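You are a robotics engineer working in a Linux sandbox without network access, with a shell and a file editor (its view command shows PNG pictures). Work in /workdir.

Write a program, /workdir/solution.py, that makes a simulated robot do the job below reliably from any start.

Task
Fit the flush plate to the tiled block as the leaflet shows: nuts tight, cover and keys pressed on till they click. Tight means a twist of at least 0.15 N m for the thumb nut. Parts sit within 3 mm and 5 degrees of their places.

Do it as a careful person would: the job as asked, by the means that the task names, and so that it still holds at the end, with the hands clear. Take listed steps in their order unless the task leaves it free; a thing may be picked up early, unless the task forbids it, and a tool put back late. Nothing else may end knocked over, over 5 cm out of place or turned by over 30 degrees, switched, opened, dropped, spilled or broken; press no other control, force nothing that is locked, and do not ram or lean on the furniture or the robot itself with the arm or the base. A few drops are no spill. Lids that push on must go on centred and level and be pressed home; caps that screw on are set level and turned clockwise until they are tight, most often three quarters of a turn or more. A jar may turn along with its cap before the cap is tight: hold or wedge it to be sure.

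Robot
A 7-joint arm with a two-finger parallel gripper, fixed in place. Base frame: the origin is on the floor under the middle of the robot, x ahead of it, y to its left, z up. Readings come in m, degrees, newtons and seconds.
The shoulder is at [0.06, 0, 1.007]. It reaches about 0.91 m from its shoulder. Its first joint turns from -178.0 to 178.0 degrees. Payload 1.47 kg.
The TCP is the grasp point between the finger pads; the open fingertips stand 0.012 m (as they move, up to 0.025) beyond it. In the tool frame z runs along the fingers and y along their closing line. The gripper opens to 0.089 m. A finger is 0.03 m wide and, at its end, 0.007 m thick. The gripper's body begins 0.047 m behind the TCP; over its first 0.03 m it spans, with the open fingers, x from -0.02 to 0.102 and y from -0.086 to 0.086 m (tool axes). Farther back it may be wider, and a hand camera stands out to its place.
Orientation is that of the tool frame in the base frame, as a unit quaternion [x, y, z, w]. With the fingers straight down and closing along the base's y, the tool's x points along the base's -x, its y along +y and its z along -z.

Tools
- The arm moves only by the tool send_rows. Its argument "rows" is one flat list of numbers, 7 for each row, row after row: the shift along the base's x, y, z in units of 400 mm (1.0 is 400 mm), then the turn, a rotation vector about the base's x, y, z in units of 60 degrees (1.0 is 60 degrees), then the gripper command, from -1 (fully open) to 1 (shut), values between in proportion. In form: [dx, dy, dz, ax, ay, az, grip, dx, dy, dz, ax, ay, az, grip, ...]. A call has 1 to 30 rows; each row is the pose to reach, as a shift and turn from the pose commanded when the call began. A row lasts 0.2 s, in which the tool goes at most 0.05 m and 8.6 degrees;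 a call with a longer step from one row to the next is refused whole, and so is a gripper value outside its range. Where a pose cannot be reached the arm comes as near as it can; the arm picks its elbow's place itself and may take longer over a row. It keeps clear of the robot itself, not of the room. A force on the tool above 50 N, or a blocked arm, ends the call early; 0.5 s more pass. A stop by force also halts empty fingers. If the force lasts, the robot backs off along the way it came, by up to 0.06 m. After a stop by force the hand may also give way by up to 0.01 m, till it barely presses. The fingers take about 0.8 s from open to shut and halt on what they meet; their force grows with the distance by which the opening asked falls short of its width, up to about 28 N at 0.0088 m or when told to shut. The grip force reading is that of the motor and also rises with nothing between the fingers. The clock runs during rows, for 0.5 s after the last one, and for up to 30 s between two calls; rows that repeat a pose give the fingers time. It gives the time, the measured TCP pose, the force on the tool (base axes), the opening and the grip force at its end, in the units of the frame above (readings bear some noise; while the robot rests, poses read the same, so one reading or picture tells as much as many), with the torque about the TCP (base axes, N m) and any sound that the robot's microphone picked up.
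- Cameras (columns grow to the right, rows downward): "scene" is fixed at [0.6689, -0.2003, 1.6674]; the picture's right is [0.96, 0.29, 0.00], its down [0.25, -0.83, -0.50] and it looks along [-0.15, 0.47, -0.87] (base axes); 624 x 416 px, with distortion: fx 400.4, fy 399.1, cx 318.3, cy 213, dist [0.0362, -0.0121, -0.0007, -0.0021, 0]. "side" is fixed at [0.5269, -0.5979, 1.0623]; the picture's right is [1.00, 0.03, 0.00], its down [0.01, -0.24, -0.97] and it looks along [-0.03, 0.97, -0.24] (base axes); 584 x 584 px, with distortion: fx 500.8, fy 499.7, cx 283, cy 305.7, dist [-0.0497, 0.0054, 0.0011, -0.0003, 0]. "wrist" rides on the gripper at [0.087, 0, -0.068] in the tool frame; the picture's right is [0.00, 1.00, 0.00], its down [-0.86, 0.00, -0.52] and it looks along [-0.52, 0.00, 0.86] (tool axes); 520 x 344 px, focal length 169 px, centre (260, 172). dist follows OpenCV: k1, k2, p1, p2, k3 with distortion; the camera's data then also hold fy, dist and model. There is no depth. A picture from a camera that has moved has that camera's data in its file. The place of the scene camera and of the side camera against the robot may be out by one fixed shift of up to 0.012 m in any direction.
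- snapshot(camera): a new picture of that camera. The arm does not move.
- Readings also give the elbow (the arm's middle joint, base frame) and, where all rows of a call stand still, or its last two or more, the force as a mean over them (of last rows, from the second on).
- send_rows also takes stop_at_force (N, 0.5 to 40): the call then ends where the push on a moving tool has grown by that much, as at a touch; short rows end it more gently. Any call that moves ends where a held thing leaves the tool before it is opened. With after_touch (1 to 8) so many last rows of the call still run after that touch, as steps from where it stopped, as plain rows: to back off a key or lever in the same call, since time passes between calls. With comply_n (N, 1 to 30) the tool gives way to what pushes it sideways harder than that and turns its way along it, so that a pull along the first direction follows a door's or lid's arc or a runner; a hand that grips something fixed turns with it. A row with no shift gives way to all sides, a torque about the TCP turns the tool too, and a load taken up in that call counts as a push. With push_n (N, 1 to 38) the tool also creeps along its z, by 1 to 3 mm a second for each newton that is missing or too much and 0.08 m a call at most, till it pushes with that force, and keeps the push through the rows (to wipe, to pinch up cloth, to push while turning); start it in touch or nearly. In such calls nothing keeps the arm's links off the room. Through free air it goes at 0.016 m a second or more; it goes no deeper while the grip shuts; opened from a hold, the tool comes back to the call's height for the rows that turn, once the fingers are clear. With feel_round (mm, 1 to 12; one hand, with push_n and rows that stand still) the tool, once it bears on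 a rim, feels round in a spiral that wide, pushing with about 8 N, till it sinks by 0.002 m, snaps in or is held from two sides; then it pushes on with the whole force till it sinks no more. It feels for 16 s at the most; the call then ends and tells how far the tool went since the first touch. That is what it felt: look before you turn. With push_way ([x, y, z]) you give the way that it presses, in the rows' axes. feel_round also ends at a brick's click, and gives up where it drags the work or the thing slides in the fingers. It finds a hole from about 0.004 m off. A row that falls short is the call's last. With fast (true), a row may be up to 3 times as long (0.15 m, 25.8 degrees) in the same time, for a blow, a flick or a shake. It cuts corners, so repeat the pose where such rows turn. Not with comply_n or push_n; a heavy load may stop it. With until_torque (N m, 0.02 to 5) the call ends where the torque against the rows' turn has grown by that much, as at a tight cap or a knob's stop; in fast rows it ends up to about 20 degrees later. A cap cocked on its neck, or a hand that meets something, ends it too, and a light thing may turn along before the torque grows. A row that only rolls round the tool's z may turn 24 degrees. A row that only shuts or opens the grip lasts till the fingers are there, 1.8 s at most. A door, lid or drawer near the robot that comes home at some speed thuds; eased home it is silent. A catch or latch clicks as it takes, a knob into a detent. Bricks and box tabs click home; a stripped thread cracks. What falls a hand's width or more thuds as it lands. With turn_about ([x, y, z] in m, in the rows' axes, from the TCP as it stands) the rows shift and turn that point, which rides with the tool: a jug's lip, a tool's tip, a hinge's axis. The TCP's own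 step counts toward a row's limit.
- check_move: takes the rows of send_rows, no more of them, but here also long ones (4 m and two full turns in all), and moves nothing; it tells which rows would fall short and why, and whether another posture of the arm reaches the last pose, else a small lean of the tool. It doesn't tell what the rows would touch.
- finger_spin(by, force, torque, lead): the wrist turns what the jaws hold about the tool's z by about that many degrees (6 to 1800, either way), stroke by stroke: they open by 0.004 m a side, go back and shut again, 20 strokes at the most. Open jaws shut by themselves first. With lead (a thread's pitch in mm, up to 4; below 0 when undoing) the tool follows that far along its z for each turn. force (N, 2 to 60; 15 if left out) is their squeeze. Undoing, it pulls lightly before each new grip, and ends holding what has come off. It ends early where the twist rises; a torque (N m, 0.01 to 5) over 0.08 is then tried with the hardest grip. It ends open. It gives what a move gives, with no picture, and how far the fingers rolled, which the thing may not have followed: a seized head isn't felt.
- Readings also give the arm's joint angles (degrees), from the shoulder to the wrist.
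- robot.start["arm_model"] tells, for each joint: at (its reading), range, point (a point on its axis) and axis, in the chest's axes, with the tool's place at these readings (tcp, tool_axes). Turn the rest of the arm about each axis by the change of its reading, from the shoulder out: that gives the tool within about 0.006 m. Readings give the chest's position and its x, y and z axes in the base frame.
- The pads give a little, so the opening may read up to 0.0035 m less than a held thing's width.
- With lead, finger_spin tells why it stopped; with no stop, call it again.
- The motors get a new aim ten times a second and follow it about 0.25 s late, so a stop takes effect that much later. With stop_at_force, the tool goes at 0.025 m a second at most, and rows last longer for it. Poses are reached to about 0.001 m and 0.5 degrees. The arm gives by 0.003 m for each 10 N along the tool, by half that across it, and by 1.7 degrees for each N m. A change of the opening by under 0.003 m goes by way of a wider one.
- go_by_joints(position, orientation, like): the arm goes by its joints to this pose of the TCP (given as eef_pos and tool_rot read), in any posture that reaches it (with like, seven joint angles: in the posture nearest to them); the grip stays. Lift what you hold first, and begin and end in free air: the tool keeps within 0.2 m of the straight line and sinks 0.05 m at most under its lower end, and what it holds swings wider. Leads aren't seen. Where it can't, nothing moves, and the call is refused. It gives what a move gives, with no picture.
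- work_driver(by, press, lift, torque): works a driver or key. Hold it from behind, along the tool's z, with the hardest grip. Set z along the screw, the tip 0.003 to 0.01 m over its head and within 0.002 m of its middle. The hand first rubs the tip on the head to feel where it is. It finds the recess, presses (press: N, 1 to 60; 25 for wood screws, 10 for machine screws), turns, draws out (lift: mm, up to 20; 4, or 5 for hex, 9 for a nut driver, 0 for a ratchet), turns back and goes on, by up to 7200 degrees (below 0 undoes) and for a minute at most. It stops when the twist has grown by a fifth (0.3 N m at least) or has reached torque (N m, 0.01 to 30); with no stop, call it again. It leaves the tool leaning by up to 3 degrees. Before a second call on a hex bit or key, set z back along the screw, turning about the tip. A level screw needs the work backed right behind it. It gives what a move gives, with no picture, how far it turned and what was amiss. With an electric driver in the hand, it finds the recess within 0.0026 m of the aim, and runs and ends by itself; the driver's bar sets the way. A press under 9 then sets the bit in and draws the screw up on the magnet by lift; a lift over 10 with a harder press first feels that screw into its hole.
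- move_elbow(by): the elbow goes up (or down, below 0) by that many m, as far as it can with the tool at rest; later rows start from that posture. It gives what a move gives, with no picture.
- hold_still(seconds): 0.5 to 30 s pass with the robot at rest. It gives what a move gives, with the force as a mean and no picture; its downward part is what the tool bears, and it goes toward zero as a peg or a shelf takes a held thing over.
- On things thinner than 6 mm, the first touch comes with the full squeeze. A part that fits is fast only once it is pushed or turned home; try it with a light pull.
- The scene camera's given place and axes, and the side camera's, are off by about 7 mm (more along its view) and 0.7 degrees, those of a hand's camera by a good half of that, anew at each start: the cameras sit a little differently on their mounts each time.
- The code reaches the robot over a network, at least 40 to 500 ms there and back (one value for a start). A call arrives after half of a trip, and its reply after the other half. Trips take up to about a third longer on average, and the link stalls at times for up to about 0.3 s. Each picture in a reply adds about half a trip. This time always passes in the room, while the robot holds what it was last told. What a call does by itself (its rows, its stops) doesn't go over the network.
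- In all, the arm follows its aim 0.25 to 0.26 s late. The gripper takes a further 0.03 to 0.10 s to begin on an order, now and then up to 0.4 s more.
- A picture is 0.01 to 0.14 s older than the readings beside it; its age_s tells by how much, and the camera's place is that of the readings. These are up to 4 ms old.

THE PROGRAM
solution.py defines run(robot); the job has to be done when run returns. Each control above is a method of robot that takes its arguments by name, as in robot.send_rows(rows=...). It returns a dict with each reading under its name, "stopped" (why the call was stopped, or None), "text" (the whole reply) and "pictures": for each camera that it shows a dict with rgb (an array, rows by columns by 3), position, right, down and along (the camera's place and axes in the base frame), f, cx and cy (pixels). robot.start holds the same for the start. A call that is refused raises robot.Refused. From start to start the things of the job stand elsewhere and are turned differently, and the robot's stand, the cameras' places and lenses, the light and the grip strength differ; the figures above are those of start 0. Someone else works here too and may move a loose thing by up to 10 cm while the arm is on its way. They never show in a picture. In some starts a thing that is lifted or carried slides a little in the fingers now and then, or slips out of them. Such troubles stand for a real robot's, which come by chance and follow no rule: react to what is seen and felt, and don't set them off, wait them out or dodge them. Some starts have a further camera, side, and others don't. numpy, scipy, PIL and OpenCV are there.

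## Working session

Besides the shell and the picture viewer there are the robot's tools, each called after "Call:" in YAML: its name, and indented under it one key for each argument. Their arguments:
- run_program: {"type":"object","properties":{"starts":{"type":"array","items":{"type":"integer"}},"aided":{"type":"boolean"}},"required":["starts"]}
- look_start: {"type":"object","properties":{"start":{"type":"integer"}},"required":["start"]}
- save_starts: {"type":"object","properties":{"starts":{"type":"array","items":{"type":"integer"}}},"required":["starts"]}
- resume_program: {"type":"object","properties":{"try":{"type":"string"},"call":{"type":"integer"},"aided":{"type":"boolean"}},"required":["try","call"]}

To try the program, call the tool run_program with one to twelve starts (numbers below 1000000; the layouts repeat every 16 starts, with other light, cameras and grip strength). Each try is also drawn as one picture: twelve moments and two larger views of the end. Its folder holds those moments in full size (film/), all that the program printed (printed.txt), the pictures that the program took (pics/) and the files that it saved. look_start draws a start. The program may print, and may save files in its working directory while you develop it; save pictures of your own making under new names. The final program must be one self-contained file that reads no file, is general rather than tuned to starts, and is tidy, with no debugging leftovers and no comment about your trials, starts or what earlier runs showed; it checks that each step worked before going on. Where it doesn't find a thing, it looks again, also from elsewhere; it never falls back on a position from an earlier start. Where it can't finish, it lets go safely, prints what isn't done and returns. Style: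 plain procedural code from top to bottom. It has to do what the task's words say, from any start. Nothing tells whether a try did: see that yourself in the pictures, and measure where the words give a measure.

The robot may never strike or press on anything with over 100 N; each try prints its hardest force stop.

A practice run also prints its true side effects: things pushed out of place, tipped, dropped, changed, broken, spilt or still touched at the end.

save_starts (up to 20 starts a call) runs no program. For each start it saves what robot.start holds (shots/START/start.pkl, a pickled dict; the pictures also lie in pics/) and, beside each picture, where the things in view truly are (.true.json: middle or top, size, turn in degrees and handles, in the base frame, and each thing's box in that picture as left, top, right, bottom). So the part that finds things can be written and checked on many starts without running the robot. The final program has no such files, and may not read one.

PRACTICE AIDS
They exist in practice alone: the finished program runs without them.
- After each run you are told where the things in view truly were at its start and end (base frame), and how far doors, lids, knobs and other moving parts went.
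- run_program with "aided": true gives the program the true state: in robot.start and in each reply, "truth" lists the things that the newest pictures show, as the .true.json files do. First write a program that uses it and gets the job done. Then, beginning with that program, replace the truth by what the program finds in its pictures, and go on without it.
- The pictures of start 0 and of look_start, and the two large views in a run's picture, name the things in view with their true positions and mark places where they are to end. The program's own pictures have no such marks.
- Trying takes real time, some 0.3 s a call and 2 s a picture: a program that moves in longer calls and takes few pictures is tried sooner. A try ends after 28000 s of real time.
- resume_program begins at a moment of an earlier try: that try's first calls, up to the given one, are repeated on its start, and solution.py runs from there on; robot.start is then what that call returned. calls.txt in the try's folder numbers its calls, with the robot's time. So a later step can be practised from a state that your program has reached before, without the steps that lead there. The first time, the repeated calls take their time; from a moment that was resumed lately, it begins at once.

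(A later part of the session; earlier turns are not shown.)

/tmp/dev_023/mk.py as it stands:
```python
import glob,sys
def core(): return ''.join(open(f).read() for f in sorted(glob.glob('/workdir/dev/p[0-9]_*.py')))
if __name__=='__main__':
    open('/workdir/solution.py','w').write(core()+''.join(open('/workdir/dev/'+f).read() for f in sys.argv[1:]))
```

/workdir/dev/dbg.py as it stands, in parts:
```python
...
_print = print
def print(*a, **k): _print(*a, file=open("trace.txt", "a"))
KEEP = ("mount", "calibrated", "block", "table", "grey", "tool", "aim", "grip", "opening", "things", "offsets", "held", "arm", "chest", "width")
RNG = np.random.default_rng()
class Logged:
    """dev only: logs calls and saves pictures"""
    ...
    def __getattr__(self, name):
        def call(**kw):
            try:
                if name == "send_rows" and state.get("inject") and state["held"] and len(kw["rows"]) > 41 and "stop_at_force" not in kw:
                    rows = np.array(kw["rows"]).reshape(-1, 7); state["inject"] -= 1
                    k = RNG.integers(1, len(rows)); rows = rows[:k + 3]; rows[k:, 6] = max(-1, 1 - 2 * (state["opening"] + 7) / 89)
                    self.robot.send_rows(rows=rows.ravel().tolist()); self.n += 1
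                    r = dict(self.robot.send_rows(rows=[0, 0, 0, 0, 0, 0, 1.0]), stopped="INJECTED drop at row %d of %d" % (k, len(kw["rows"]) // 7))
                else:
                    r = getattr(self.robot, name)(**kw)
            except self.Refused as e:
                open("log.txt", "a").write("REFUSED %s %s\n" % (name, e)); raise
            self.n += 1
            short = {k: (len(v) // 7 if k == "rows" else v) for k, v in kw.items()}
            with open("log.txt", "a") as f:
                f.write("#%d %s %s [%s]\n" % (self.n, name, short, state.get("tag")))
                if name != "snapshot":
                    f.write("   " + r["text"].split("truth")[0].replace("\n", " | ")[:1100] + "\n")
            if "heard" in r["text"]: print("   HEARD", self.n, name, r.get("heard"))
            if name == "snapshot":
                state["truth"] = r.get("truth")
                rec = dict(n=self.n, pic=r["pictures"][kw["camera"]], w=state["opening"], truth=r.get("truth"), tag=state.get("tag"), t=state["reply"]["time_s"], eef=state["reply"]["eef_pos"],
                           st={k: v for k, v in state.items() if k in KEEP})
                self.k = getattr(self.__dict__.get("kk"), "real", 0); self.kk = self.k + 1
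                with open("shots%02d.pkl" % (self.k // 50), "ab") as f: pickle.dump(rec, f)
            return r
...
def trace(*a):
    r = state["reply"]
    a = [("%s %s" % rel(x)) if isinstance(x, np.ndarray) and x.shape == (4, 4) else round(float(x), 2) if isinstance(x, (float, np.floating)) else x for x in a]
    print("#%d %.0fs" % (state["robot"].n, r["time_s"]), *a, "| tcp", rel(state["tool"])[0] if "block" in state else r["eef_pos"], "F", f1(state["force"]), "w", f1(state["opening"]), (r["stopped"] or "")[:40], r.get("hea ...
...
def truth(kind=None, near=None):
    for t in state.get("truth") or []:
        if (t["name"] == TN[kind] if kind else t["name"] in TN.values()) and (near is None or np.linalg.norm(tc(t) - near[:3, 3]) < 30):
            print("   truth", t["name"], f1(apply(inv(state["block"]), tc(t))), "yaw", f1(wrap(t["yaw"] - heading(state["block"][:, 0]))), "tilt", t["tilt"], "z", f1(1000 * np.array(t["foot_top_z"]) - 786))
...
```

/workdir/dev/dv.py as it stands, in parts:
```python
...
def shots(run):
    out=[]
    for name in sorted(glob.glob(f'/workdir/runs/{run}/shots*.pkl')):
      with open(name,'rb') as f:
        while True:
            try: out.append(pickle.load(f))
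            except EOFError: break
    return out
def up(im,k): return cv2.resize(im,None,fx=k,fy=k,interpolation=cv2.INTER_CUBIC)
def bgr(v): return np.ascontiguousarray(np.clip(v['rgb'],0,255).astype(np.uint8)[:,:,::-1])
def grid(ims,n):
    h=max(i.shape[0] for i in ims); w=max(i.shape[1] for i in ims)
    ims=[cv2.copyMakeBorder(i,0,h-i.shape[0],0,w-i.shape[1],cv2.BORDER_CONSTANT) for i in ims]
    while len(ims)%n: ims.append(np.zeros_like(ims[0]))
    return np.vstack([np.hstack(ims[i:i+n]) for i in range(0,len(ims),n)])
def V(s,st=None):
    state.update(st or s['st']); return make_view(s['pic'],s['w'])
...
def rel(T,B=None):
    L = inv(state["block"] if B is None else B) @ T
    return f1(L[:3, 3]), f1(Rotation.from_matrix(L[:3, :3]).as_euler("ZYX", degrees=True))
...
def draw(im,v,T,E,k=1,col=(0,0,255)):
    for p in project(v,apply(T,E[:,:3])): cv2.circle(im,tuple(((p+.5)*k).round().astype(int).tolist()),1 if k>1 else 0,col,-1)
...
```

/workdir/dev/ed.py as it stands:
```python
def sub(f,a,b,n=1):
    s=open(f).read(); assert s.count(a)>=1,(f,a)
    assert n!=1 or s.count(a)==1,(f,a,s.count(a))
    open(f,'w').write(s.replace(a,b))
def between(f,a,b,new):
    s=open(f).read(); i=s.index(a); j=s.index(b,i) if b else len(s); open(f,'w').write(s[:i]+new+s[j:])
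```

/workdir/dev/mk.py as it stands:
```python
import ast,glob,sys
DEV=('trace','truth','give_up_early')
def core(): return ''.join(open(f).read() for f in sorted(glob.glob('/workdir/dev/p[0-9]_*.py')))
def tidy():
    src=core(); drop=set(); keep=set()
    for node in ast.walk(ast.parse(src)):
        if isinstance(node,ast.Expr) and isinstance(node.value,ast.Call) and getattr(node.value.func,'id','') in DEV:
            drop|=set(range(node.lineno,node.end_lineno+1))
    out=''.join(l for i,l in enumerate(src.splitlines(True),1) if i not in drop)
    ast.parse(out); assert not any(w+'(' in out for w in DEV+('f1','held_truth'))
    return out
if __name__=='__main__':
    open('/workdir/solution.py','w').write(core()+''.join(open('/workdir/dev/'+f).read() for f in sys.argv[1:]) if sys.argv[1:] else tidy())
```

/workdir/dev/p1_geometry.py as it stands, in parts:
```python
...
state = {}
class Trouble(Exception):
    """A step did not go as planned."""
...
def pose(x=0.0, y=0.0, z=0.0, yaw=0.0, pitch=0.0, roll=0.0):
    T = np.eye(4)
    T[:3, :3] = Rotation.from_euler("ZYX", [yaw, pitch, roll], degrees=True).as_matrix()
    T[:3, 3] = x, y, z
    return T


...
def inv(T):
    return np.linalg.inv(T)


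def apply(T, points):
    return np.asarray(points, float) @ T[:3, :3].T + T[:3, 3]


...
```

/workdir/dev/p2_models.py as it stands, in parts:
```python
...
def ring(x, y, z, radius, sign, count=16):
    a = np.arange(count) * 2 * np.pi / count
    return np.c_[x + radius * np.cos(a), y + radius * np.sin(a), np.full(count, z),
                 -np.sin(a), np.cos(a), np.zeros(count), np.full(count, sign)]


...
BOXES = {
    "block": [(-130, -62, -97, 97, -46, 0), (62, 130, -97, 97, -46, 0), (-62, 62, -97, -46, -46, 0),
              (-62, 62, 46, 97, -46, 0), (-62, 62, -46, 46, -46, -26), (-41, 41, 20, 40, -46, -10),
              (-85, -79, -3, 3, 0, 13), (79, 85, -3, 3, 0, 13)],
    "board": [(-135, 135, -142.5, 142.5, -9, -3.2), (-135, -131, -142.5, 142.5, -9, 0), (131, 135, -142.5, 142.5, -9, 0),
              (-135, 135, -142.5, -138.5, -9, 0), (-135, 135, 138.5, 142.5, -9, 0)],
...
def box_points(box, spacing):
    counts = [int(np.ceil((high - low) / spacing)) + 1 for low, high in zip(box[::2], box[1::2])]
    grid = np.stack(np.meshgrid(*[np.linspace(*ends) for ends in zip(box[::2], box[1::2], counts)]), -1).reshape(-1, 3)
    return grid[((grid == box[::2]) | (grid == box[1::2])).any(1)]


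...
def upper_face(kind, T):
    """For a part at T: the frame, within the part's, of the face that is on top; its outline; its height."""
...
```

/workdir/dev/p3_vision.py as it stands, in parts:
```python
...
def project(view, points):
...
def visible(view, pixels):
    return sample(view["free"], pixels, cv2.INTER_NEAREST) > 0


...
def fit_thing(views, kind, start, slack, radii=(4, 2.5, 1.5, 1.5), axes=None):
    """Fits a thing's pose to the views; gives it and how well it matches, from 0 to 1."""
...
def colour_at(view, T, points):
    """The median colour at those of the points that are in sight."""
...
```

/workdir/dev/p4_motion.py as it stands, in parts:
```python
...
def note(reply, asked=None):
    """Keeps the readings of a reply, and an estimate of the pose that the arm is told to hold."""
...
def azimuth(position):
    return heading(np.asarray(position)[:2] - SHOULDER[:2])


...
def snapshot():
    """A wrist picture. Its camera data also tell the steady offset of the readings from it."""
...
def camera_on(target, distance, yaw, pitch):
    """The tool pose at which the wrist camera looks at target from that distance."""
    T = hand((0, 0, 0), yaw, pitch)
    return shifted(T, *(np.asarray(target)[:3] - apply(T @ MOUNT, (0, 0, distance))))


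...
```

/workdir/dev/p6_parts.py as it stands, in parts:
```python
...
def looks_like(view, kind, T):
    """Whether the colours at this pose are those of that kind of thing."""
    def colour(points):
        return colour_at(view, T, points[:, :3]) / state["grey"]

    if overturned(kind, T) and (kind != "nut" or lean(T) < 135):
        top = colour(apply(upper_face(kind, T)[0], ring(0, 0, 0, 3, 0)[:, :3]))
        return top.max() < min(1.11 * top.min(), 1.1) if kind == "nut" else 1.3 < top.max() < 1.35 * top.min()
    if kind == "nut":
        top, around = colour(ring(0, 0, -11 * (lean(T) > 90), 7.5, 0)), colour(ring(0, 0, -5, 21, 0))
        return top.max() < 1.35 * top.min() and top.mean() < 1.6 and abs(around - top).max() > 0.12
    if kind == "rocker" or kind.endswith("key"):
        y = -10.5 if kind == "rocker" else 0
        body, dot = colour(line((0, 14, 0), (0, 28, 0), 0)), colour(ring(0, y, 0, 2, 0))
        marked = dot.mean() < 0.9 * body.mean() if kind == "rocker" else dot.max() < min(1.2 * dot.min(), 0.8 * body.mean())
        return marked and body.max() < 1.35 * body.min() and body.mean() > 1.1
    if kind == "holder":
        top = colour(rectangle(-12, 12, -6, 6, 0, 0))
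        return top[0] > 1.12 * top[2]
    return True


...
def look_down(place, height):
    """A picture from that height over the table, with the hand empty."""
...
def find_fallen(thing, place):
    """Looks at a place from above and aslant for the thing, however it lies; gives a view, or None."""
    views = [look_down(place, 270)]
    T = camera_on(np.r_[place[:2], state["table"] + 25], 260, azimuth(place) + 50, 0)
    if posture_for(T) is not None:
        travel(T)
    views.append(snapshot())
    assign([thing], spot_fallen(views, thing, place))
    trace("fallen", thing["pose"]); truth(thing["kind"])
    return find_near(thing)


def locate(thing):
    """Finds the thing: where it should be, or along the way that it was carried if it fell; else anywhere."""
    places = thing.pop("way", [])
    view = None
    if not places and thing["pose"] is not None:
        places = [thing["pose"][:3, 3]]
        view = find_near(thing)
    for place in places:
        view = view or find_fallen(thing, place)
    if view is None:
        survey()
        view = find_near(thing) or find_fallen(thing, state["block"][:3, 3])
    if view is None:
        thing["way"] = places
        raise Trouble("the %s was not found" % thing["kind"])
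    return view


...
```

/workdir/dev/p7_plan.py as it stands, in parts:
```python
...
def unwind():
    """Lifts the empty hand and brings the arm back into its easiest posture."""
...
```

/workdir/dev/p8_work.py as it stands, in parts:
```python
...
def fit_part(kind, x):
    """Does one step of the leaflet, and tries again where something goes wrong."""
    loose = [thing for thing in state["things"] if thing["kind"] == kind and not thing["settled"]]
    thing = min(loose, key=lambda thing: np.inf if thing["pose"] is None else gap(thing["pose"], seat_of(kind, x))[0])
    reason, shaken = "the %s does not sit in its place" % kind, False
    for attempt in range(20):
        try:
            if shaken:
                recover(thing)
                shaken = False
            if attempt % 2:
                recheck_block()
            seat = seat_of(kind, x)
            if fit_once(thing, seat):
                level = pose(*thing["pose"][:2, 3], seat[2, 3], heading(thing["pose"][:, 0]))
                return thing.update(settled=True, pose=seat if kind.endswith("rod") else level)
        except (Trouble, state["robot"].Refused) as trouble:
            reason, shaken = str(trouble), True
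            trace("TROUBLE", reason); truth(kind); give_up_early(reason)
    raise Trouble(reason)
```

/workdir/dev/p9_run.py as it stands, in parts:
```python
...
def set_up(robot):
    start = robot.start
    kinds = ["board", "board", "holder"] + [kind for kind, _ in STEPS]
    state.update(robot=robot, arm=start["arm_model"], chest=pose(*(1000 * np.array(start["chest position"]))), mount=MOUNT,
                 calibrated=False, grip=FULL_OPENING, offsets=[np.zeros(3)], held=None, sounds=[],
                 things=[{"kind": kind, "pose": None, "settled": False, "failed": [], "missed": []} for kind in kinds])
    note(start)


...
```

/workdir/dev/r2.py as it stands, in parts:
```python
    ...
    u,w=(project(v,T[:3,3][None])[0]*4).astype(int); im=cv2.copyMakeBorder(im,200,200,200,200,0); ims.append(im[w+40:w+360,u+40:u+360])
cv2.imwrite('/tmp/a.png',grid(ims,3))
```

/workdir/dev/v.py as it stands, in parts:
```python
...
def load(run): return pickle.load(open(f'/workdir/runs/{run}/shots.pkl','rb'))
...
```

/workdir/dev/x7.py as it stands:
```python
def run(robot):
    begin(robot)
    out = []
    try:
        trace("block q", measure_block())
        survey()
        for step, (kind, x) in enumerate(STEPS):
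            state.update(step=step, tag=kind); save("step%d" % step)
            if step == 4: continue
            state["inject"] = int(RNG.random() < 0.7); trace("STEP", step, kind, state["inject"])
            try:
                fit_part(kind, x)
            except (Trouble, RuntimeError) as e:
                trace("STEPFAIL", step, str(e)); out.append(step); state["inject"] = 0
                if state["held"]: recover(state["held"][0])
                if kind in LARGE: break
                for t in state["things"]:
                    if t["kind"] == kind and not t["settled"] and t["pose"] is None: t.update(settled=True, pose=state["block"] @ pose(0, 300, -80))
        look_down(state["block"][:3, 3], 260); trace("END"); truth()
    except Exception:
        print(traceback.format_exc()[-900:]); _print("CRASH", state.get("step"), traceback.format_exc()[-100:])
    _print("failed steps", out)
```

```bash
cd /workdir/dev; python3 - <<'E'
from ed import sub
sub('p6_parts.py','''        top = colour(apply(upper_face(kind, T)[0], ring(0, 0, 0, 3, 0)[:, :3]))
        return top.max() < min(1.11 * top.min(), 1.1) if kind == "nut" else 1.3 < top.max() < 1.35 * top.min()
''','''        face, outline, _ = upper_face(kind, T)
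        top, body = (colour(apply(face, points[:, :3])) for points in (ring(0, 0, 0, 3, 0), 0.7 * outline))
        if kind == "nut":
            return top.max() < min(1.11 * top.min(), 1.1)
        return max(0.85 * body.max(), 1.3 if kind == "rocker" else 1.05) < top.max() < 1.35 * top.min()
''')
sub('p6_parts.py','''    """Looks at a place from above and aslant for the thing, however it lies; gives a view, or None."""
    views = [look_down(place, 270)]
    T = camera_on(np.r_[place[:2], state["table"] + 25], 260, azimuth(place) + 50, 0)
''','''    """Looks at a place from above and aslant for the thing, however it lies; gives a view, or None.

    After each search that was in vain, it looks from elsewhere.
    """
    count = thing["searches"]
    place = apply(pose(*place, 100 * count), (45 * min(count, 1), 0, 0))
    views = [look_down(place, 270)]
    T = camera_on(np.r_[place[:2], state["table"] + 25], 260, azimuth(place) + (50, -50, 85, -85)[count % 4], 0)
''')
sub('p6_parts.py','''    if view is None:
        thing["way"] = places
        raise Trouble("the %s was not found" % thing["kind"])
    return view
''','''    if view is None:
        thing.update(way=places, searches=thing["searches"] + 1)
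        raise Trouble("the %s was not found" % thing["kind"])
    thing["searches"] = 0
    return view
''')
sub('p9_run.py','''                 things=[{"kind": kind, "pose": None, "settled": False, "failed": [], "missed": []} for kind in kinds])''',
'''                 things=[dict(kind=kind, pose=None, settled=False, failed=[], missed=[], searches=0) for kind in kinds])''')
E
cat > r4.py <<'E'
import dv,os
from dv import *
O=pickle.load(open('/tmp/r3a.pkl','rb'))+pickle.load(open('/tmp/r3b.pkl','rb'))
cache={}; seen=set()
for o in sorted(O,key=lambda o:o['run']):
    k=(o['run'],o['n'],o['err']<7,o['lie'])
    if o['q']<0.8 or k in seen: continue
    seen.add(k)
    if o['run'] not in cache: cache={o['run']:shots(o['run'])}
    pair=[s for s in cache[o['run']] if s['n']<=o['n']][-2:]
    vs=[V(s,pair[-1]['st']) for s in pair]; T=state['block']@pose(*o['T'][0],*o['T'][1])
    new=[bool(looks_like(v,o['kind'],T)) for v in vs]
    face,outline,_=upper_face(o['kind'],T)
    r=[colour_at(v,T,apply(face,ring(0,0,0,3,0)[:,:3])).max()/colour_at(v,T,apply(face,0.7*outline[:,:3])).max() for v in vs]
    if new[0]!=o['ll'] or (o['err']<7 and 0.75<r[0]<0.93): print(o['run'],o['n'],o['kind'],o['lie'],'q%.2f'%o['q'],'old',int(o['ll']),'new',new,'err%.0f'%o['err'],o['tilt'][:1],np.round(r,2))
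E
OMP_NUM_THREADS=1 python3 r4.py; OMP_NUM_THREADS=1 python3 r2.py | head -3
cat > x13.py <<'E'
def run(robot):
    robot = Logged(robot); robot.n = 316
    start = robot.start
    state.update(pickle.load(open("/workdir/dev/s1011.pkl", "rb")))
    old = pickle.load(open("/workdir/runs/038_start145/state_step0_22.pkl", "rb"))
    state.update(robot=robot, arm=start.get("arm_model", old["arm"]), chest=pose(*(1000 * np.array(start["chest position"]))), grip=89, offsets=[np.zeros(3)], held=None, sounds=[], tag="small key")
    note(start); snapshot(); del state["offsets"][0]; note(robot.hold_still(seconds=0.5))
    for t in state["things"]: t["searches"] = 0
    state["things"][-1].update(way=[apply(state["block"], (106, -33, 0))])
    try:
        fit_part("small key", 28.2); unwind(); look_down(state["block"][:3, 3], 260); trace("END"); truth()
    except Exception:
        print(traceback.format_exc()[-900:])
    _print(state.get("troubles"))
E
python3 mk.py dbg.py x13.py
```

```text
037_start132 600 small key (180, 0) q0.98 old 1 new [False, False] err1 [4] [0.71 0.7 ]
   (180, 0) ([150.7, -18.9, -39.3], [-179.9, 9.1, -179.1]) 0.95 True True
   (180, 0) ([150.2, -18.9, -38.9], [-180.0, 7.8, -178.9]) 0.94 True True
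   (90, 0) ([75.2, -60.2, 48.4], [84.5, 69.9, -6.0]) 0.62 False True
```

Call:
resume_program:
  try: "039_start1011"
  call: 316
  aided: true

```text
start 1011: the program ran to its end; ended at 1078 s after 147 calls; force stops 0; side effects: none; picture: runs/040_start1011/film.png
truly, at the start (base frame, m): rocker middle [0.264, 0.457, 0.754], turned 128.0 degrees; push rod middle [0.71, 0.008, 0.747], turned -40.0 degrees; rocker middle [0.306, 0.333, 0.748], turned -91.0 degrees; push rod middle [0.777, 0.004, 0.747], turned 149.0 degrees; guide plate middle [0.161, 0.602, 0.754], turned -47.0 degrees; mounting frame middle [0.305, 0.658, 0.753], turned -47.0 degrees; thumb nut middle [0.442, 0.188, 0.745], turned -89.0 degrees; thumb nut middle [0.565, 0.074, 0.745], turned -118.0 degrees; cover plate middle [0.728, 0.233, 0.758], turned -45.0 degrees; large flush key middle [0.564, 0.193, 0.754], turned -45.0 degrees; small flush key middle [0.624, 0.109, 0.754], turned 87.0 degrees; key board middle [0.686, 0.191, 0.758], turned -45.0 degrees
truly, at the end (base frame, m): rocker middle [0.517, 0.402, 0.768], turned -45.0 degrees; push rod middle [0.473, 0.431, 0.779], turned 27.0 degrees; rocker middle [0.48, 0.44, 0.768], turned -45.0 degrees; push rod middle [0.51, 0.394, 0.779], turned -149.0 degrees; guide plate middle [0.492, 0.413, 0.789], turned -45.0 degrees; mounting frame middle [0.491, 0.414, 0.793], turned 135.0 degrees; thumb nut middle [0.433, 0.472, 0.795], turned -88.0 degrees; thumb nut middle [0.549, 0.356, 0.795], turned -125.0 degrees; cover plate middle [0.491, 0.414, 0.798], turned -45.0 degrees; large flush key middle [0.471, 0.434, 0.808], turned -45.0 degrees; small flush key middle [0.584, 0.295, 0.754], turned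 135.0 degrees; tiled block middle [0.491, 0.414, 0.769], turned -45.0 degrees; key board middle [0.686, 0.191, 0.758], turned -45.0 degrees; flush plate leaflet middle [0.753, 0.582, 0.873], turned -41.0 degrees; rocker board middle [0.259, 0.615, 0.744], turned -47.0 degrees
[(None, 'the small key was not found'), (None, 'the small key was not found'), (None, 'the small key was not found'), (None, 'the small key was not found')]
```

```bash
cd /workdir/runs/040_start1011; grep -v "fallen?" trace.txt | cut -c1-190 | head -30; grep "fallen?" trace.txt | awk '{print}' | grep -E " 0\.[89][0-9]? | 1\.0 " | cut -c1-150 | head
```

```text
#322 794s fallen None | tcp [78.0, 4.7, 135.8] F [-0.4, 0.1, -0.1] w 88.9  
   truth small flush key [149.2, -18.4, -32.3] yaw -179.9 tilt 160 z [-46.0, -18.0]
#348 846s fallen [152.7, -19.1, -43.9] [179.3, -0.3, -178.4] | tcp [-36.9, 29.8, 134.5] F [0.3, 0.8, 0.2] w 88.9  
   truth small flush key [149.4, -18.3, -32.1] yaw -179.9 tilt 160 z [-46.0, -18.0]
#350 862s locate small key None 0 0.94 | tcp [143.0, -54.4, 77.8] F [-0.1, 0.2, 0.0] w 88.9  
#350 862s TROUBLE the small key was not found | tcp [143.0, -54.4, 77.8] F [-0.1, 0.2, 0.0] w 88.9  
   truth small flush key [149.4, -18.3, -32.1] yaw -179.9 tilt 160 z [-46.0, -18.0]
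#355 868s block again [0.3, 0.1, 23.8] [-0.2, 0.0, 0.0] 0.7 | tcp [-3.1, -40.4, 150.8] F [-0.3, 0.0, 0.3] w 88.9  
#359 871s fallen [155.8, -19.2, -41.4] [-178.7, 25.0, -177.6] | tcp [115.0, 20.2, 135.1] F [-0.8, 0.1, 1.6] w 88.9  
   truth small flush key [149.5, -18.3, -32.1] yaw -179.9 tilt 160 z [-46.0, -18.0]
#361 888s locate small key None 0 0.83 | tcp [144.9, -58.0, 74.6] F [0.2, -0.4, 0.5] w 88.9  
#389 927s fallen None | tcp [-1.3, 59.4, 131.3] F [0.3, 0.4, -0.5] w 88.9  
   truth small flush key [149.4, -18.3, -32.1] yaw -179.9 tilt 160 z [-46.0, -18.0]
#389 927s TROUBLE the small key was not found | tcp [-1.3, 59.4, 131.3] F [0.3, 0.4, -0.5] w 88.9  
   truth small flush key [149.4, -18.3, -32.1] yaw -179.9 tilt 160 z [-46.0, -18.0]
#396 952s fallen None | tcp [41.3, -61.4, 133.2] F [0.4, 0.1, -0.8] w 88.9  
   truth small flush key [149.4, -18.3, -32.0] yaw -179.9 tilt 160 z [-46.0, -18.0]
#426 1002s fallen None | tcp [-65.3, -35.1, 132.0] F [0.2, 0.2, 0.6] w 88.9  
   truth small flush key [149.4, -18.3, -32.0] yaw -179.9 tilt 160 z [-46.0, -18.0]
#426 1002s TROUBLE the small key was not found | tcp [-65.3, -35.1, 132.0] F [0.2, 0.2, 0.6] w 88.9  
   truth small flush key [149.4, -18.3, -32.0] yaw -179.9 tilt 160 z [-46.0, -18.0]
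#431 1020s block again [-0.2, -0.2, 23.8] [-0.2, 0.0, 0.0] 0.73 | tcp [-1.0, -37.5, 152.9] F [-0.6, 0.0, -0.2] w 88.9  
#435 1026s fallen None | tcp [197.0, -55.1, 135.0] F [-0.8, 0.4, -0.1] w 88.9  
   truth small flush key [149.4, -18.3, -32.0] yaw -179.9 tilt 160 z [-46.0, -18.0]
#463 1078s fallen None | tcp [89.6, -13.4, 133.7] F [0.4, 0.5, -0.6] w 88.9  
   truth small flush key [149.4, -18.3, -32.0] yaw -179.9 tilt 160 z [-46.0, -18.0]
#463 1078s TROUBLE the small key was not found | tcp [89.6, -13.4, 133.7] F [0.4, 0.5, -0.6] w 88.9  
   truth small flush key [149.4, -18.3, -32.0] yaw -179.9 tilt 160 z [-46.0, -18.0]
File "solution.py", line 1041, in locate
    raise Trouble("the %s was not found" % thing["kind"])
#322 794s fallen? (180, 0) [150.9, -18.6, -39.1] [-179.9, 10.1, -179.2] 0.95 False True | tcp [78.0, 4.7, 135.8] F [-0.4, 0.1, -0.1] w 88.9  
#322 794s fallen? (180, 0) [150.5, -18.6, -38.7] [-179.9, 9.0, -179.0] 0.93 False True | tcp [78.0, 4.7, 135.8] F [-0.4, 0.1, -0.1] w 88.9  
#348 846s fallen? (180, 0) [152.7, -19.1, -43.9] [179.3, -0.3, -178.4] 0.98 True True | tcp [-36.9, 29.8, 134.5] F [0.3, 0.8, 0.2] w 88.9  
#359 871s fallen? (180, 0) [155.8, -19.2, -41.4] [-178.7, 25.0, -177.6] 0.95 True True | tcp [115.0, 20.2, 135.1] F [-0.8, 0.1, 1.6] w 88.9  
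#396 952s fallen? (180, 0) [150.1, -18.9, -38.0] [-179.4, 7.9, 179.4] 0.89 False True | tcp [41.3, -61.4, 133.2] F [0.4, 0.1, -0.8] w 88.9  
#396 952s fallen? (180, 0) [149.6, -19.0, -37.5] [-179.3, 6.3, 179.4] 0.88 False True | tcp [41.3, -61.4, 133.2] F [0.4, 0.1, -0.8] w 88.9  
#396 952s fallen? (90, 0) [150.1, 44.5, -39.0] [-125.7, 89.0, -125.3] 0.93 False False | tcp [41.3, -61.4, 133.2] F [0.4, 0.1, -0.8] w 88.9  
#396 952s fallen? (90, 0) [149.6, 44.3, -38.9] [163.9, 88.0, 163.6] 0.89 False False | tcp [41.3, -61.4, 133.2] F [0.4, 0.1, -0.8] w 88.9  
#396 952s fallen? (90, 0) [150.1, 73.5, -38.9] [105.5, 88.6, 105.2] 0.88 False False | tcp [41.3, -61.4, 133.2] F [0.4, 0.1, -0.8] w 88.9  
#396 952s fallen? (90, 0) [150.1, 56.7, -39.2] [127.8, 88.7, 127.0] 0.84 False False | tcp [41.3, -61.4, 133.2] F [0.4, 0.1, -0.8] w 88.9  
```

```bash
cd /workdir/dev; cat > r5.py <<'E'
import dv,os
from dv import *
S=shots('040_start1011'); ims=[]
for s in S:
    v=V(s); T=state['block']@pose(149.4,-18.3,-32.1,0,160,0)@pose(z=8)
    face,outline,_=upper_face('small key',T)
    if apply(T@face,(0,0,0))[2]<T[2,3] or apply(inv(state['block'])@T@face,(-18,0,0))[2]>apply(inv(state['block'])@T@face,(18,0,0))[2]: pass
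    p=project(v,apply(T@face,np.zeros((1,3))))
    if not visible(v,p)[0] or np.linalg.norm(v['camera'][:2,3]-T[:2,3])>140: continue
    top,body=(colour_at(v,T,apply(face,q[:,:3]))/state['grey'] for q in (ring(0,0,0,3,0),0.7*outline))
    print(s['n'],rel(v['camera'])[0],top,body,looks_like(v,'small key',T),round(fit_thing([v],'small key',T,(0.01,)*6,(1.5,1.5))[1],2))
    im=up(bgr(v),4); draw(im,v,T,box_points(BOXES['small key'][0],999),4,(0,255,0)); draw(im,v,T@face,outline[::2],4)
    u,w=(p[0]*4).astype(int); im=cv2.copyMakeBorder(im,200,200,200,200,0); im=im[w+60:w+340,u+60:u+340].copy(); cv2.putText(im,str(s['n']),(4,16),0,0.6,(0,255,255),2); ims.append(im)
print(rel(T@face))
cv2.imwrite('/tmp/a.png',grid(ims[:12],4))
E
rm -f /tmp/a.png; OMP_NUM_THREADS=1 python3 r5.py
```

```text
320 [105.5, -30.8, 220.5] [0.91 0.9  0.88] [0.91 0.9  0.88] False 0.41
328 [158.5, -89.9, 227.7] [0.84 0.84 0.8 ] [0.86 0.85 0.81] False 0.51
336 [152.4, 42.4, 232.1] [0.91 0.91 0.88] [0.9  0.91 0.87] False 0.4
350 [153.8, -17.4, 176.7] [0.9  0.9  0.86] [0.91 0.9  0.87] False 0.29
357 [68.3, -6.8, 219.9] [1.1  1.1  1.08] [1.11 1.1  1.09] True 0.74
359 [185.1, 65.1, 199.7] [0.96 0.96 0.91] [0.96 0.95 0.9 ] False 0.29
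361 [155.5, -20.9, 173.8] [0.88 0.89 0.84] [0.89 0.89 0.86] False 0.31
369 [160.4, -90.2, 228.5] [0.87 0.87 0.82] [0.88 0.87 0.84] False 0.56
377 [148.5, 40.7, 231.9] [0.89 0.89 0.87] [0.9  0.89 0.86] False 0.42
394 [86.4, -74.9, 219.0] [0.94 0.94 0.92] [0.95 0.95 0.91] False 0.49
402 [160.9, -89.5, 231.7] [0.94 0.93 0.89] [0.95 0.96 0.91] False 0.47
412 [149.9, 42.4, 231.8] [0.99 0.99 0.96] [0.99 0.99 0.96] False 0.58
433 [147.8, -44.3, 218.6] [0.84 0.84 0.81] [0.86 0.86 0.82] False 0.32
435 [279.0, -71.0, 200.2] [0.8  0.79 0.74] [0.79 0.79 0.74] False 0.26
443 [160.3, -88.8, 229.5] [0.83 0.82 0.78] [0.84 0.83 0.79] False 0.71
451 [147.8, 39.3, 230.2] [0.96 0.96 0.93] [0.96 0.95 0.92] False 0.33
461 [45.4, -11.9, 220.9] [1.17 1.17 1.15] [1.17 1.17 1.15] True 0.87
463 [173.2, -13.1, 198.2] [1.04 1.04 0.99] [1.04 1.04 1.  ] False 0.32
([146.7, -18.3, -24.6], [-0.0, -20.0, -0.0])
```

View /tmp/a.png

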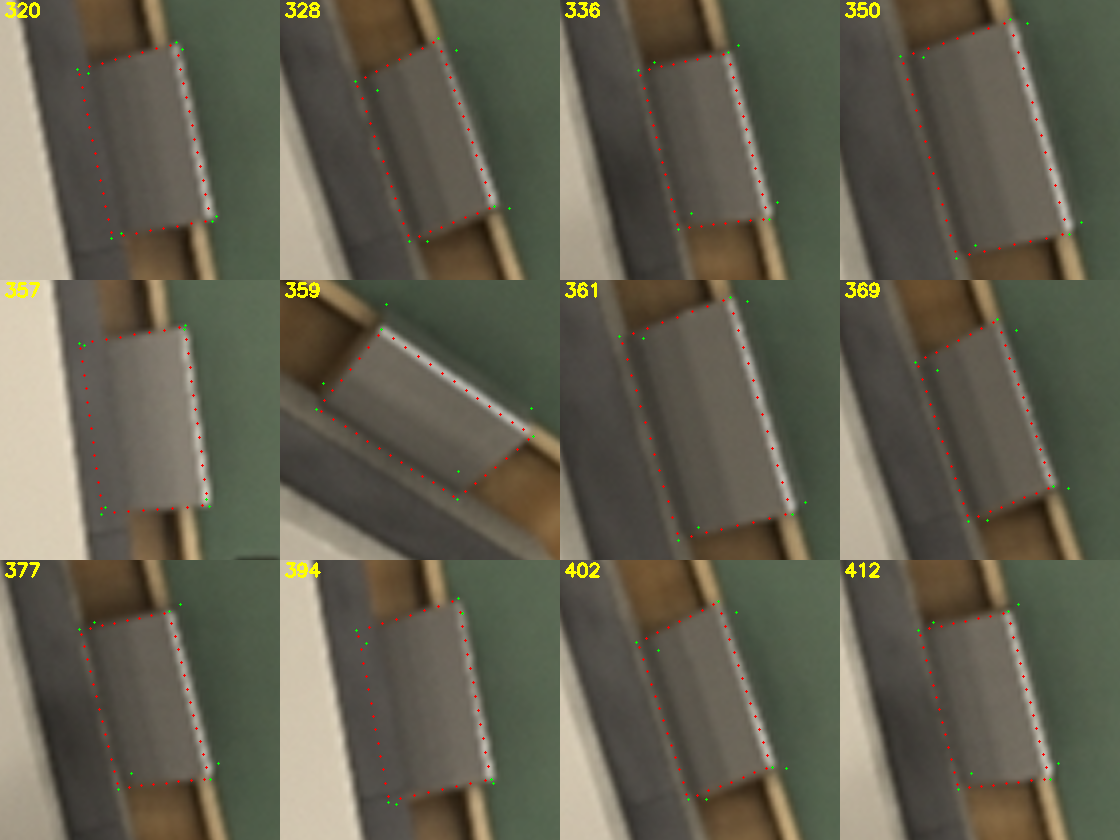

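```bash
cd /workdir/dev; python3 - <<'E'
from ed import sub
sub('p6_parts.py','''        return max(0.85 * body.max(), 1.3 if kind == "rocker" else 1.05) < top.max() < 1.35 * top.min()
''','''        dimmest = 1.3 if kind == "rocker" else 0.7 if state["searches"] else 1.05
        return max(0.85 * body.max(), dimmest) < top.max() < 1.35 * top.min()
''')
sub('p6_parts.py','count = thing["searches"]','count = state["searches"]')
sub('p6_parts.py','''        thing.update(way=places, searches=thing["searches"] + 1)
        raise Trouble("the %s was not found" % thing["kind"])
    thing["searches"] = 0
''','''        thing["way"] = places
        state["searches"] += 1
        raise Trouble("the %s was not found" % thing["kind"])
''')
sub('p9_run.py','''things=[dict(kind=kind, pose=None, settled=False, failed=[], missed=[], searches=0) for kind in kinds])''',
'''things=[{"kind": kind, "pose": None, "settled": False, "failed": [], "missed": []} for kind in kinds])''')
sub('p9_run.py','held=None, sounds=[],','held=None, sounds=[], searches=0,')
sub('p8_work.py','''    reason, shaken = "the %s does not sit in its place" % kind, False
''','''    reason, shaken = "the %s does not sit in its place" % kind, False
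    state["searches"] = 0
''')
sub('dbg.py','KEEP = ("mount",','KEEP = ("searches", "mount",')
E
python3 mk.py dbg.py x13.py
```

```text
(no output)
```

Call:
resume_program:
  try: "039_start1011"
  call: 316
  aided: true

```text
start 1011: the program ran to its end; ended at 994 s after 109 calls; force stops 0; side effects: none; picture: runs/041_start1011/film.png
truly, at the start (base frame, m): rocker middle [0.264, 0.457, 0.754], turned 128.0 degrees; push rod middle [0.71, 0.008, 0.747], turned -40.0 degrees; rocker middle [0.306, 0.333, 0.748], turned -91.0 degrees; push rod middle [0.777, 0.004, 0.747], turned 149.0 degrees; guide plate middle [0.161, 0.602, 0.754], turned -47.0 degrees; mounting frame middle [0.305, 0.658, 0.753], turned -47.0 degrees; thumb nut middle [0.442, 0.188, 0.745], turned -89.0 degrees; thumb nut middle [0.565, 0.074, 0.745], turned -118.0 degrees; cover plate middle [0.728, 0.233, 0.758], turned -45.0 degrees; large flush key middle [0.564, 0.193, 0.754], turned -45.0 degrees; small flush key middle [0.624, 0.109, 0.754], turned 87.0 degrees; key board middle [0.686, 0.191, 0.758], turned -45.0 degrees
truly, at the end (base frame, m): guide plate middle [0.492, 0.413, 0.789], turned -45.0 degrees; cover plate middle [0.491, 0.414, 0.798], turned -45.0 degrees; large flush key middle [0.471, 0.434, 0.808], turned -45.0 degrees; small flush key middle [0.511, 0.394, 0.808], turned -45.0 degrees; tiled block middle [0.491, 0.414, 0.769], turned -45.0 degrees; key board middle [0.686, 0.191, 0.758], turned -45.0 degrees; rocker board middle [0.259, 0.615, 0.744], turned -47.0 degrees; flush plate leaflet middle [0.753, 0.582, 0.873], turned -41.0 degrees
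[(None, 'the small key was not found')]
```

```bash
cd /workdir/runs/041_start1011; grep -v "fallen?" trace.txt | cut -c1-200 | head -70
```

```text
#322 793s fallen None | tcp [78.1, 5.8, 136.3] F [-0.3, 0.2, 0.0] w 88.9  
   truth small flush key [149.4, -18.5, -32.4] yaw -179.9 tilt 160 z [-46.0, -18.0]
#348 846s fallen [152.4, -19.0, -43.7] [179.1, -0.6, -179.2] | tcp [-37.7, 30.7, 132.9] F [0.5, 0.5, 0.1] w 88.9  
   truth small flush key [149.4, -18.4, -32.1] yaw -179.9 tilt 160 z [-46.0, -18.0]
#350 861s locate small key None 0 0.97 | tcp [139.7, -52.7, 77.8] F [0.1, 0.4, 0.7] w 88.9  
#350 861s TROUBLE the small key was not found | tcp [139.7, -52.7, 77.8] F [0.1, 0.4, 0.7] w 88.9  
   truth small flush key [149.4, -18.4, -32.2] yaw -179.9 tilt 160 z [-46.0, -18.0]
#355 867s block again [0.2, -0.0, 23.8] [-0.2, 0.0, 0.0] 0.72 | tcp [-2.5, -40.2, 150.9] F [0.0, -0.1, 0.4] w 88.9  
#359 871s fallen [155.9, -19.5, -41.8] [-178.7, 24.7, -177.7] | tcp [114.3, 20.0, 135.3] F [0.2, -0.3, 0.0] w 88.9  
   truth small flush key [149.5, -18.4, -32.2] yaw -179.9 tilt 160 z [-46.0, -18.0]
#361 888s locate small key [157.0, -19.9, -41.8] [-178.4, 26.1, -177.6] 1 0.83 | tcp [145.4, -58.7, 74.9] F [0.9, 0.0, 0.9] w 88.9  
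#363 895s refit small key [157.6, -19.1, -41.3] [-178.3, 28.2, -179.0] 0.63 | tcp [156.5, -17.4, 10.8] F [0.3, 0.1, 0.8] w 76.8  
   truth small flush key [149.4, -18.4, -32.2] yaw -179.9 tilt 160 z [-46.0, -18.0]
#363 895s plan False 17.35 64 6 [1.7, -0.0, -0.0] [-2.3, 0.1, -2.5] [-219.4, -124.6, -20.2] [113.7, 90.0, 0.0] | tcp [156.5, -17.4, 10.8] F [0.3, 0.1, 0.8] w 76.8  
#366 902s down [158.5, -18.9, -18.0] [1.7, 0.0, 180.0] | tcp [158.3, -19.3, -18.5] F [0.3, 0.6, 1.1] w 76.1  
#371 914s set down [-219.6, -124.6, -17.4] [-78.9, 89.8, 167.3] | tcp [-211.0, -143.7, -5.3] F [-1.0, -0.1, 1.4] w 63.8 stopped in row 6: the force on the tool  
#377 922s locate small key [-218.6, -126.1, -21.7] [171.4, 89.9, 56.5] 1 1.0 | tcp [-203.0, -161.5, 76.2] F [0.4, -0.3, -0.3] w 89.0  
#379 928s refit small key [-218.6, -126.5, -21.8] [-76.1, 88.9, 169.0] 1.0 | tcp [-224.9, -117.0, 19.3] F [-0.2, 0.4, 0.8] w 76.3  
   truth small flush key [-215.3, -133.3, -22.1] yaw 116.1 tilt 90 z [-40.0, -3.0]
#379 928s plan False 22.1 64 6 [114.9, -30.0, -0.0] [4.2, -0.0, -0.0] [-219.4, -124.6, -22.7] [113.7, 0.0, 0.0] | tcp [-224.9, -117.0, 19.3] F [-0.2, 0.4, 0.8] w 76.3  
#382 935s down [-222.7, -117.6, -8.7] [114.9, 30.0, 180.0] | tcp [-221.7, -117.9, -9.2] F [0.8, 0.9, 0.9] w 76.3  
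#387 945s set down [-219.9, -125.3, -21.8] [113.8, 0.2, -0.1] | tcp [-214.7, -137.3, -12.7] F [-0.5, 0.1, 1.4] w 63.9 stopped in row 6: the force on the tool  
#393 953s block again [0.3, -0.0, 23.8] [-0.2, 0.0, 0.0] 0.74 | tcp [-3.9, -39.6, 150.4] F [-0.5, 0.0, 0.7] w 88.7  
#395 955s locate small key [-219.8, -125.0, -24.0] [113.7, 0.0, 0.0] 2 0.97 | tcp [-201.5, -160.3, 78.1] F [0.3, -0.2, 0.0] w 88.7  
#399 960s refit small key [-220.0, -125.0, -23.8] [113.7, 0.4, 0.1] 0.93 | tcp [-219.9, -126.9, 19.8] F [-0.1, -1.1, -1.5] w 75.8  
   truth small flush key [-220.3, -125.5, -32.1] yaw 114.1 tilt 0 z [-40.0, -24.0]
#399 960s plan True 10.48 64 6 [113.7, 0.0, -0.0] [0.0, 0.0, -6.0] [28.2, 0.0, 30.0] [-0.0, 0.0, 0.0] | tcp [-219.9, -126.9, 19.8] F [-0.1, -1.1, -1.5] w 75.8  
#403 965s down [-220.0, -125.0, -9.9] [113.7, 0.0, -180.0] | tcp [-220.0, -126.3, -10.3] F [0.1, -0.1, 0.8] w 75.8  
#405 967s hold q 0.83 shift [0.2, 0.2, 0.1] turn [0.0, -0.1, 0.0] TRUE [-0.4, 0.1, 0.6] tilt 0 | tcp [-220.4, -125.5, -10.6] F [0.4, -0.1, -0.1] w 64.2  
#408 973s hold q 0.94 shift [-0.3, 0.2, 0.3] turn [0.2, 1.8, -0.2] TRUE [0.1, 0.4, 0.3] tilt 0 | tcp [29.1, 0.2, 61.7] F [0.3, 0.0, -0.2] w 64.2  
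#410 975s lowered [28.7, 0.3, 31.2] [0.0, -0.0, 0.3] | tcp [28.3, 0.2, 44.4] F [-0.6, 0.2, 4.3] w 64.2  
   HEARD 416 send_rows snap
#417 986s pressed 6 | tcp [27.8, 0.5, 54.3] F [-2.2, -1.8, 5.9] w 0.0  
#421 989s measured small key [28.2, -0.1, 30.2] [0.1, 0.2, 0.3] 0.79 off 0.07 0.25 0.39 | tcp [46.0, -23.4, 83.9] F [0.0, -0.5, 0.2] w 88.6  
   truth small flush key [27.8, -0.1, 21.9] yaw 0.1 tilt 0 z [14.0, 30.0]
#425 994s END | tcp [-1.7, -37.1, 110.2] F [-0.2, -0.1, -0.2] w 88.6  
   truth push rod [27.1, -0.8, -7.1] yaw -103.9 tilt 0 z [-28.0, 14.0]
   truth guide plate [0.9, -0.1, 2.9] yaw 0.1 tilt 0 z [-5.0, 11.0]
   truth mounting frame [-0.5, -0.1, 6.9] yaw -179.9 tilt 0 z [0.0, 15.0]
   truth cover plate [-0.5, -0.1, 11.9] yaw 0.1 tilt 0 z [0.0, 24.0]
   truth large flush key [-28.8, -0.1, 21.9] yaw 0.1 tilt 0 z [14.0, 30.0]
   truth small flush key [27.8, -0.1, 21.9] yaw 0.1 tilt 0 z [14.0, 30.0]
```

```bash
cd /workdir/dev; cp p*.py old5/; python3 - <<'E'
from ed import sub
sub('dbg.py','''                    k = RNG.integers(1, len(rows)); rows = rows[:k + 3]; rows[k:, 6]''','''                    k = RNG.integers(1, len(rows))
                    if state.get("edge"):
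                        t = np.linspace(0, len(rows) - 1, 200); fine = np.array([np.interp(t, np.arange(len(rows)), c) for c in rows.T]).T
                        p = abs(apply(inv(state["block"]), state["aim"][:3, 3] + 400 * fine[:, :3])[:, :2]) - (130, 97)
                        j = np.argmin(abs(p.max(1) - RNG.uniform(-12, 30))); k = int(t[j]) + 1
                        rows = np.vstack([rows[:k], [fine[j]] * 4]); k += 1
                    rows = rows[:k + 3]; rows[k:, 6]''')
E
sed -e 's/    out = \[\]/    out = []; state["edge"] = 1/' -e 's/RNG.random() < 0.7/RNG.random() < (0.4 if kind in LARGE else 0.8)/' x7.py > x14.py; python3 mk.py dbg.py x14.py; cat an.py
```

```text
# one line a step: troubles and where the thing truly was after each
import sys,re,glob
for d in sorted(glob.glob('/workdir/runs/%s*'%sys.argv[1])):
    L=open(d+'/trace.txt').read().split('\n'); out=[]; cur=None
    for i,l in enumerate(L):
        m=re.match(r'#(\d+) \d+s STEP (\d+) (\D+) (\d)',l)
        if m: cur=[ '%s #%s %s:'%(d[-2:],m.group(1),m.group(3))]; out.append(cur)
        if cur is None: continue
        m=re.match(r'#(\d+) \d+s TROUBLE (.*?) \|',l)
        if m:
            t=m.group(2); t=re.sub(r'the arm did not get where it was sent \(|the (red rod|blue rod|rocker|nut|guide plate|frame|cover|large key|small key) ?|INJECTED | at row|; the commanded.*','',t)
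            cur.append('#%s %s;'%(m.group(1),t[:38]))
        m=re.match(r'#(\d+) \d+s fallen (.*?) \|',l)
        if m: cur.append('F' if m.group(2)!='None' else 'f')
        if ' STEPFAIL ' in l: cur.append('**FAIL**')
        if 'BY ROWS' in l: cur.append('ROWS')
    for c in out:
        if len(c)>1 and (len(sys.argv)<3 or len(c)>2): print(*c)
```

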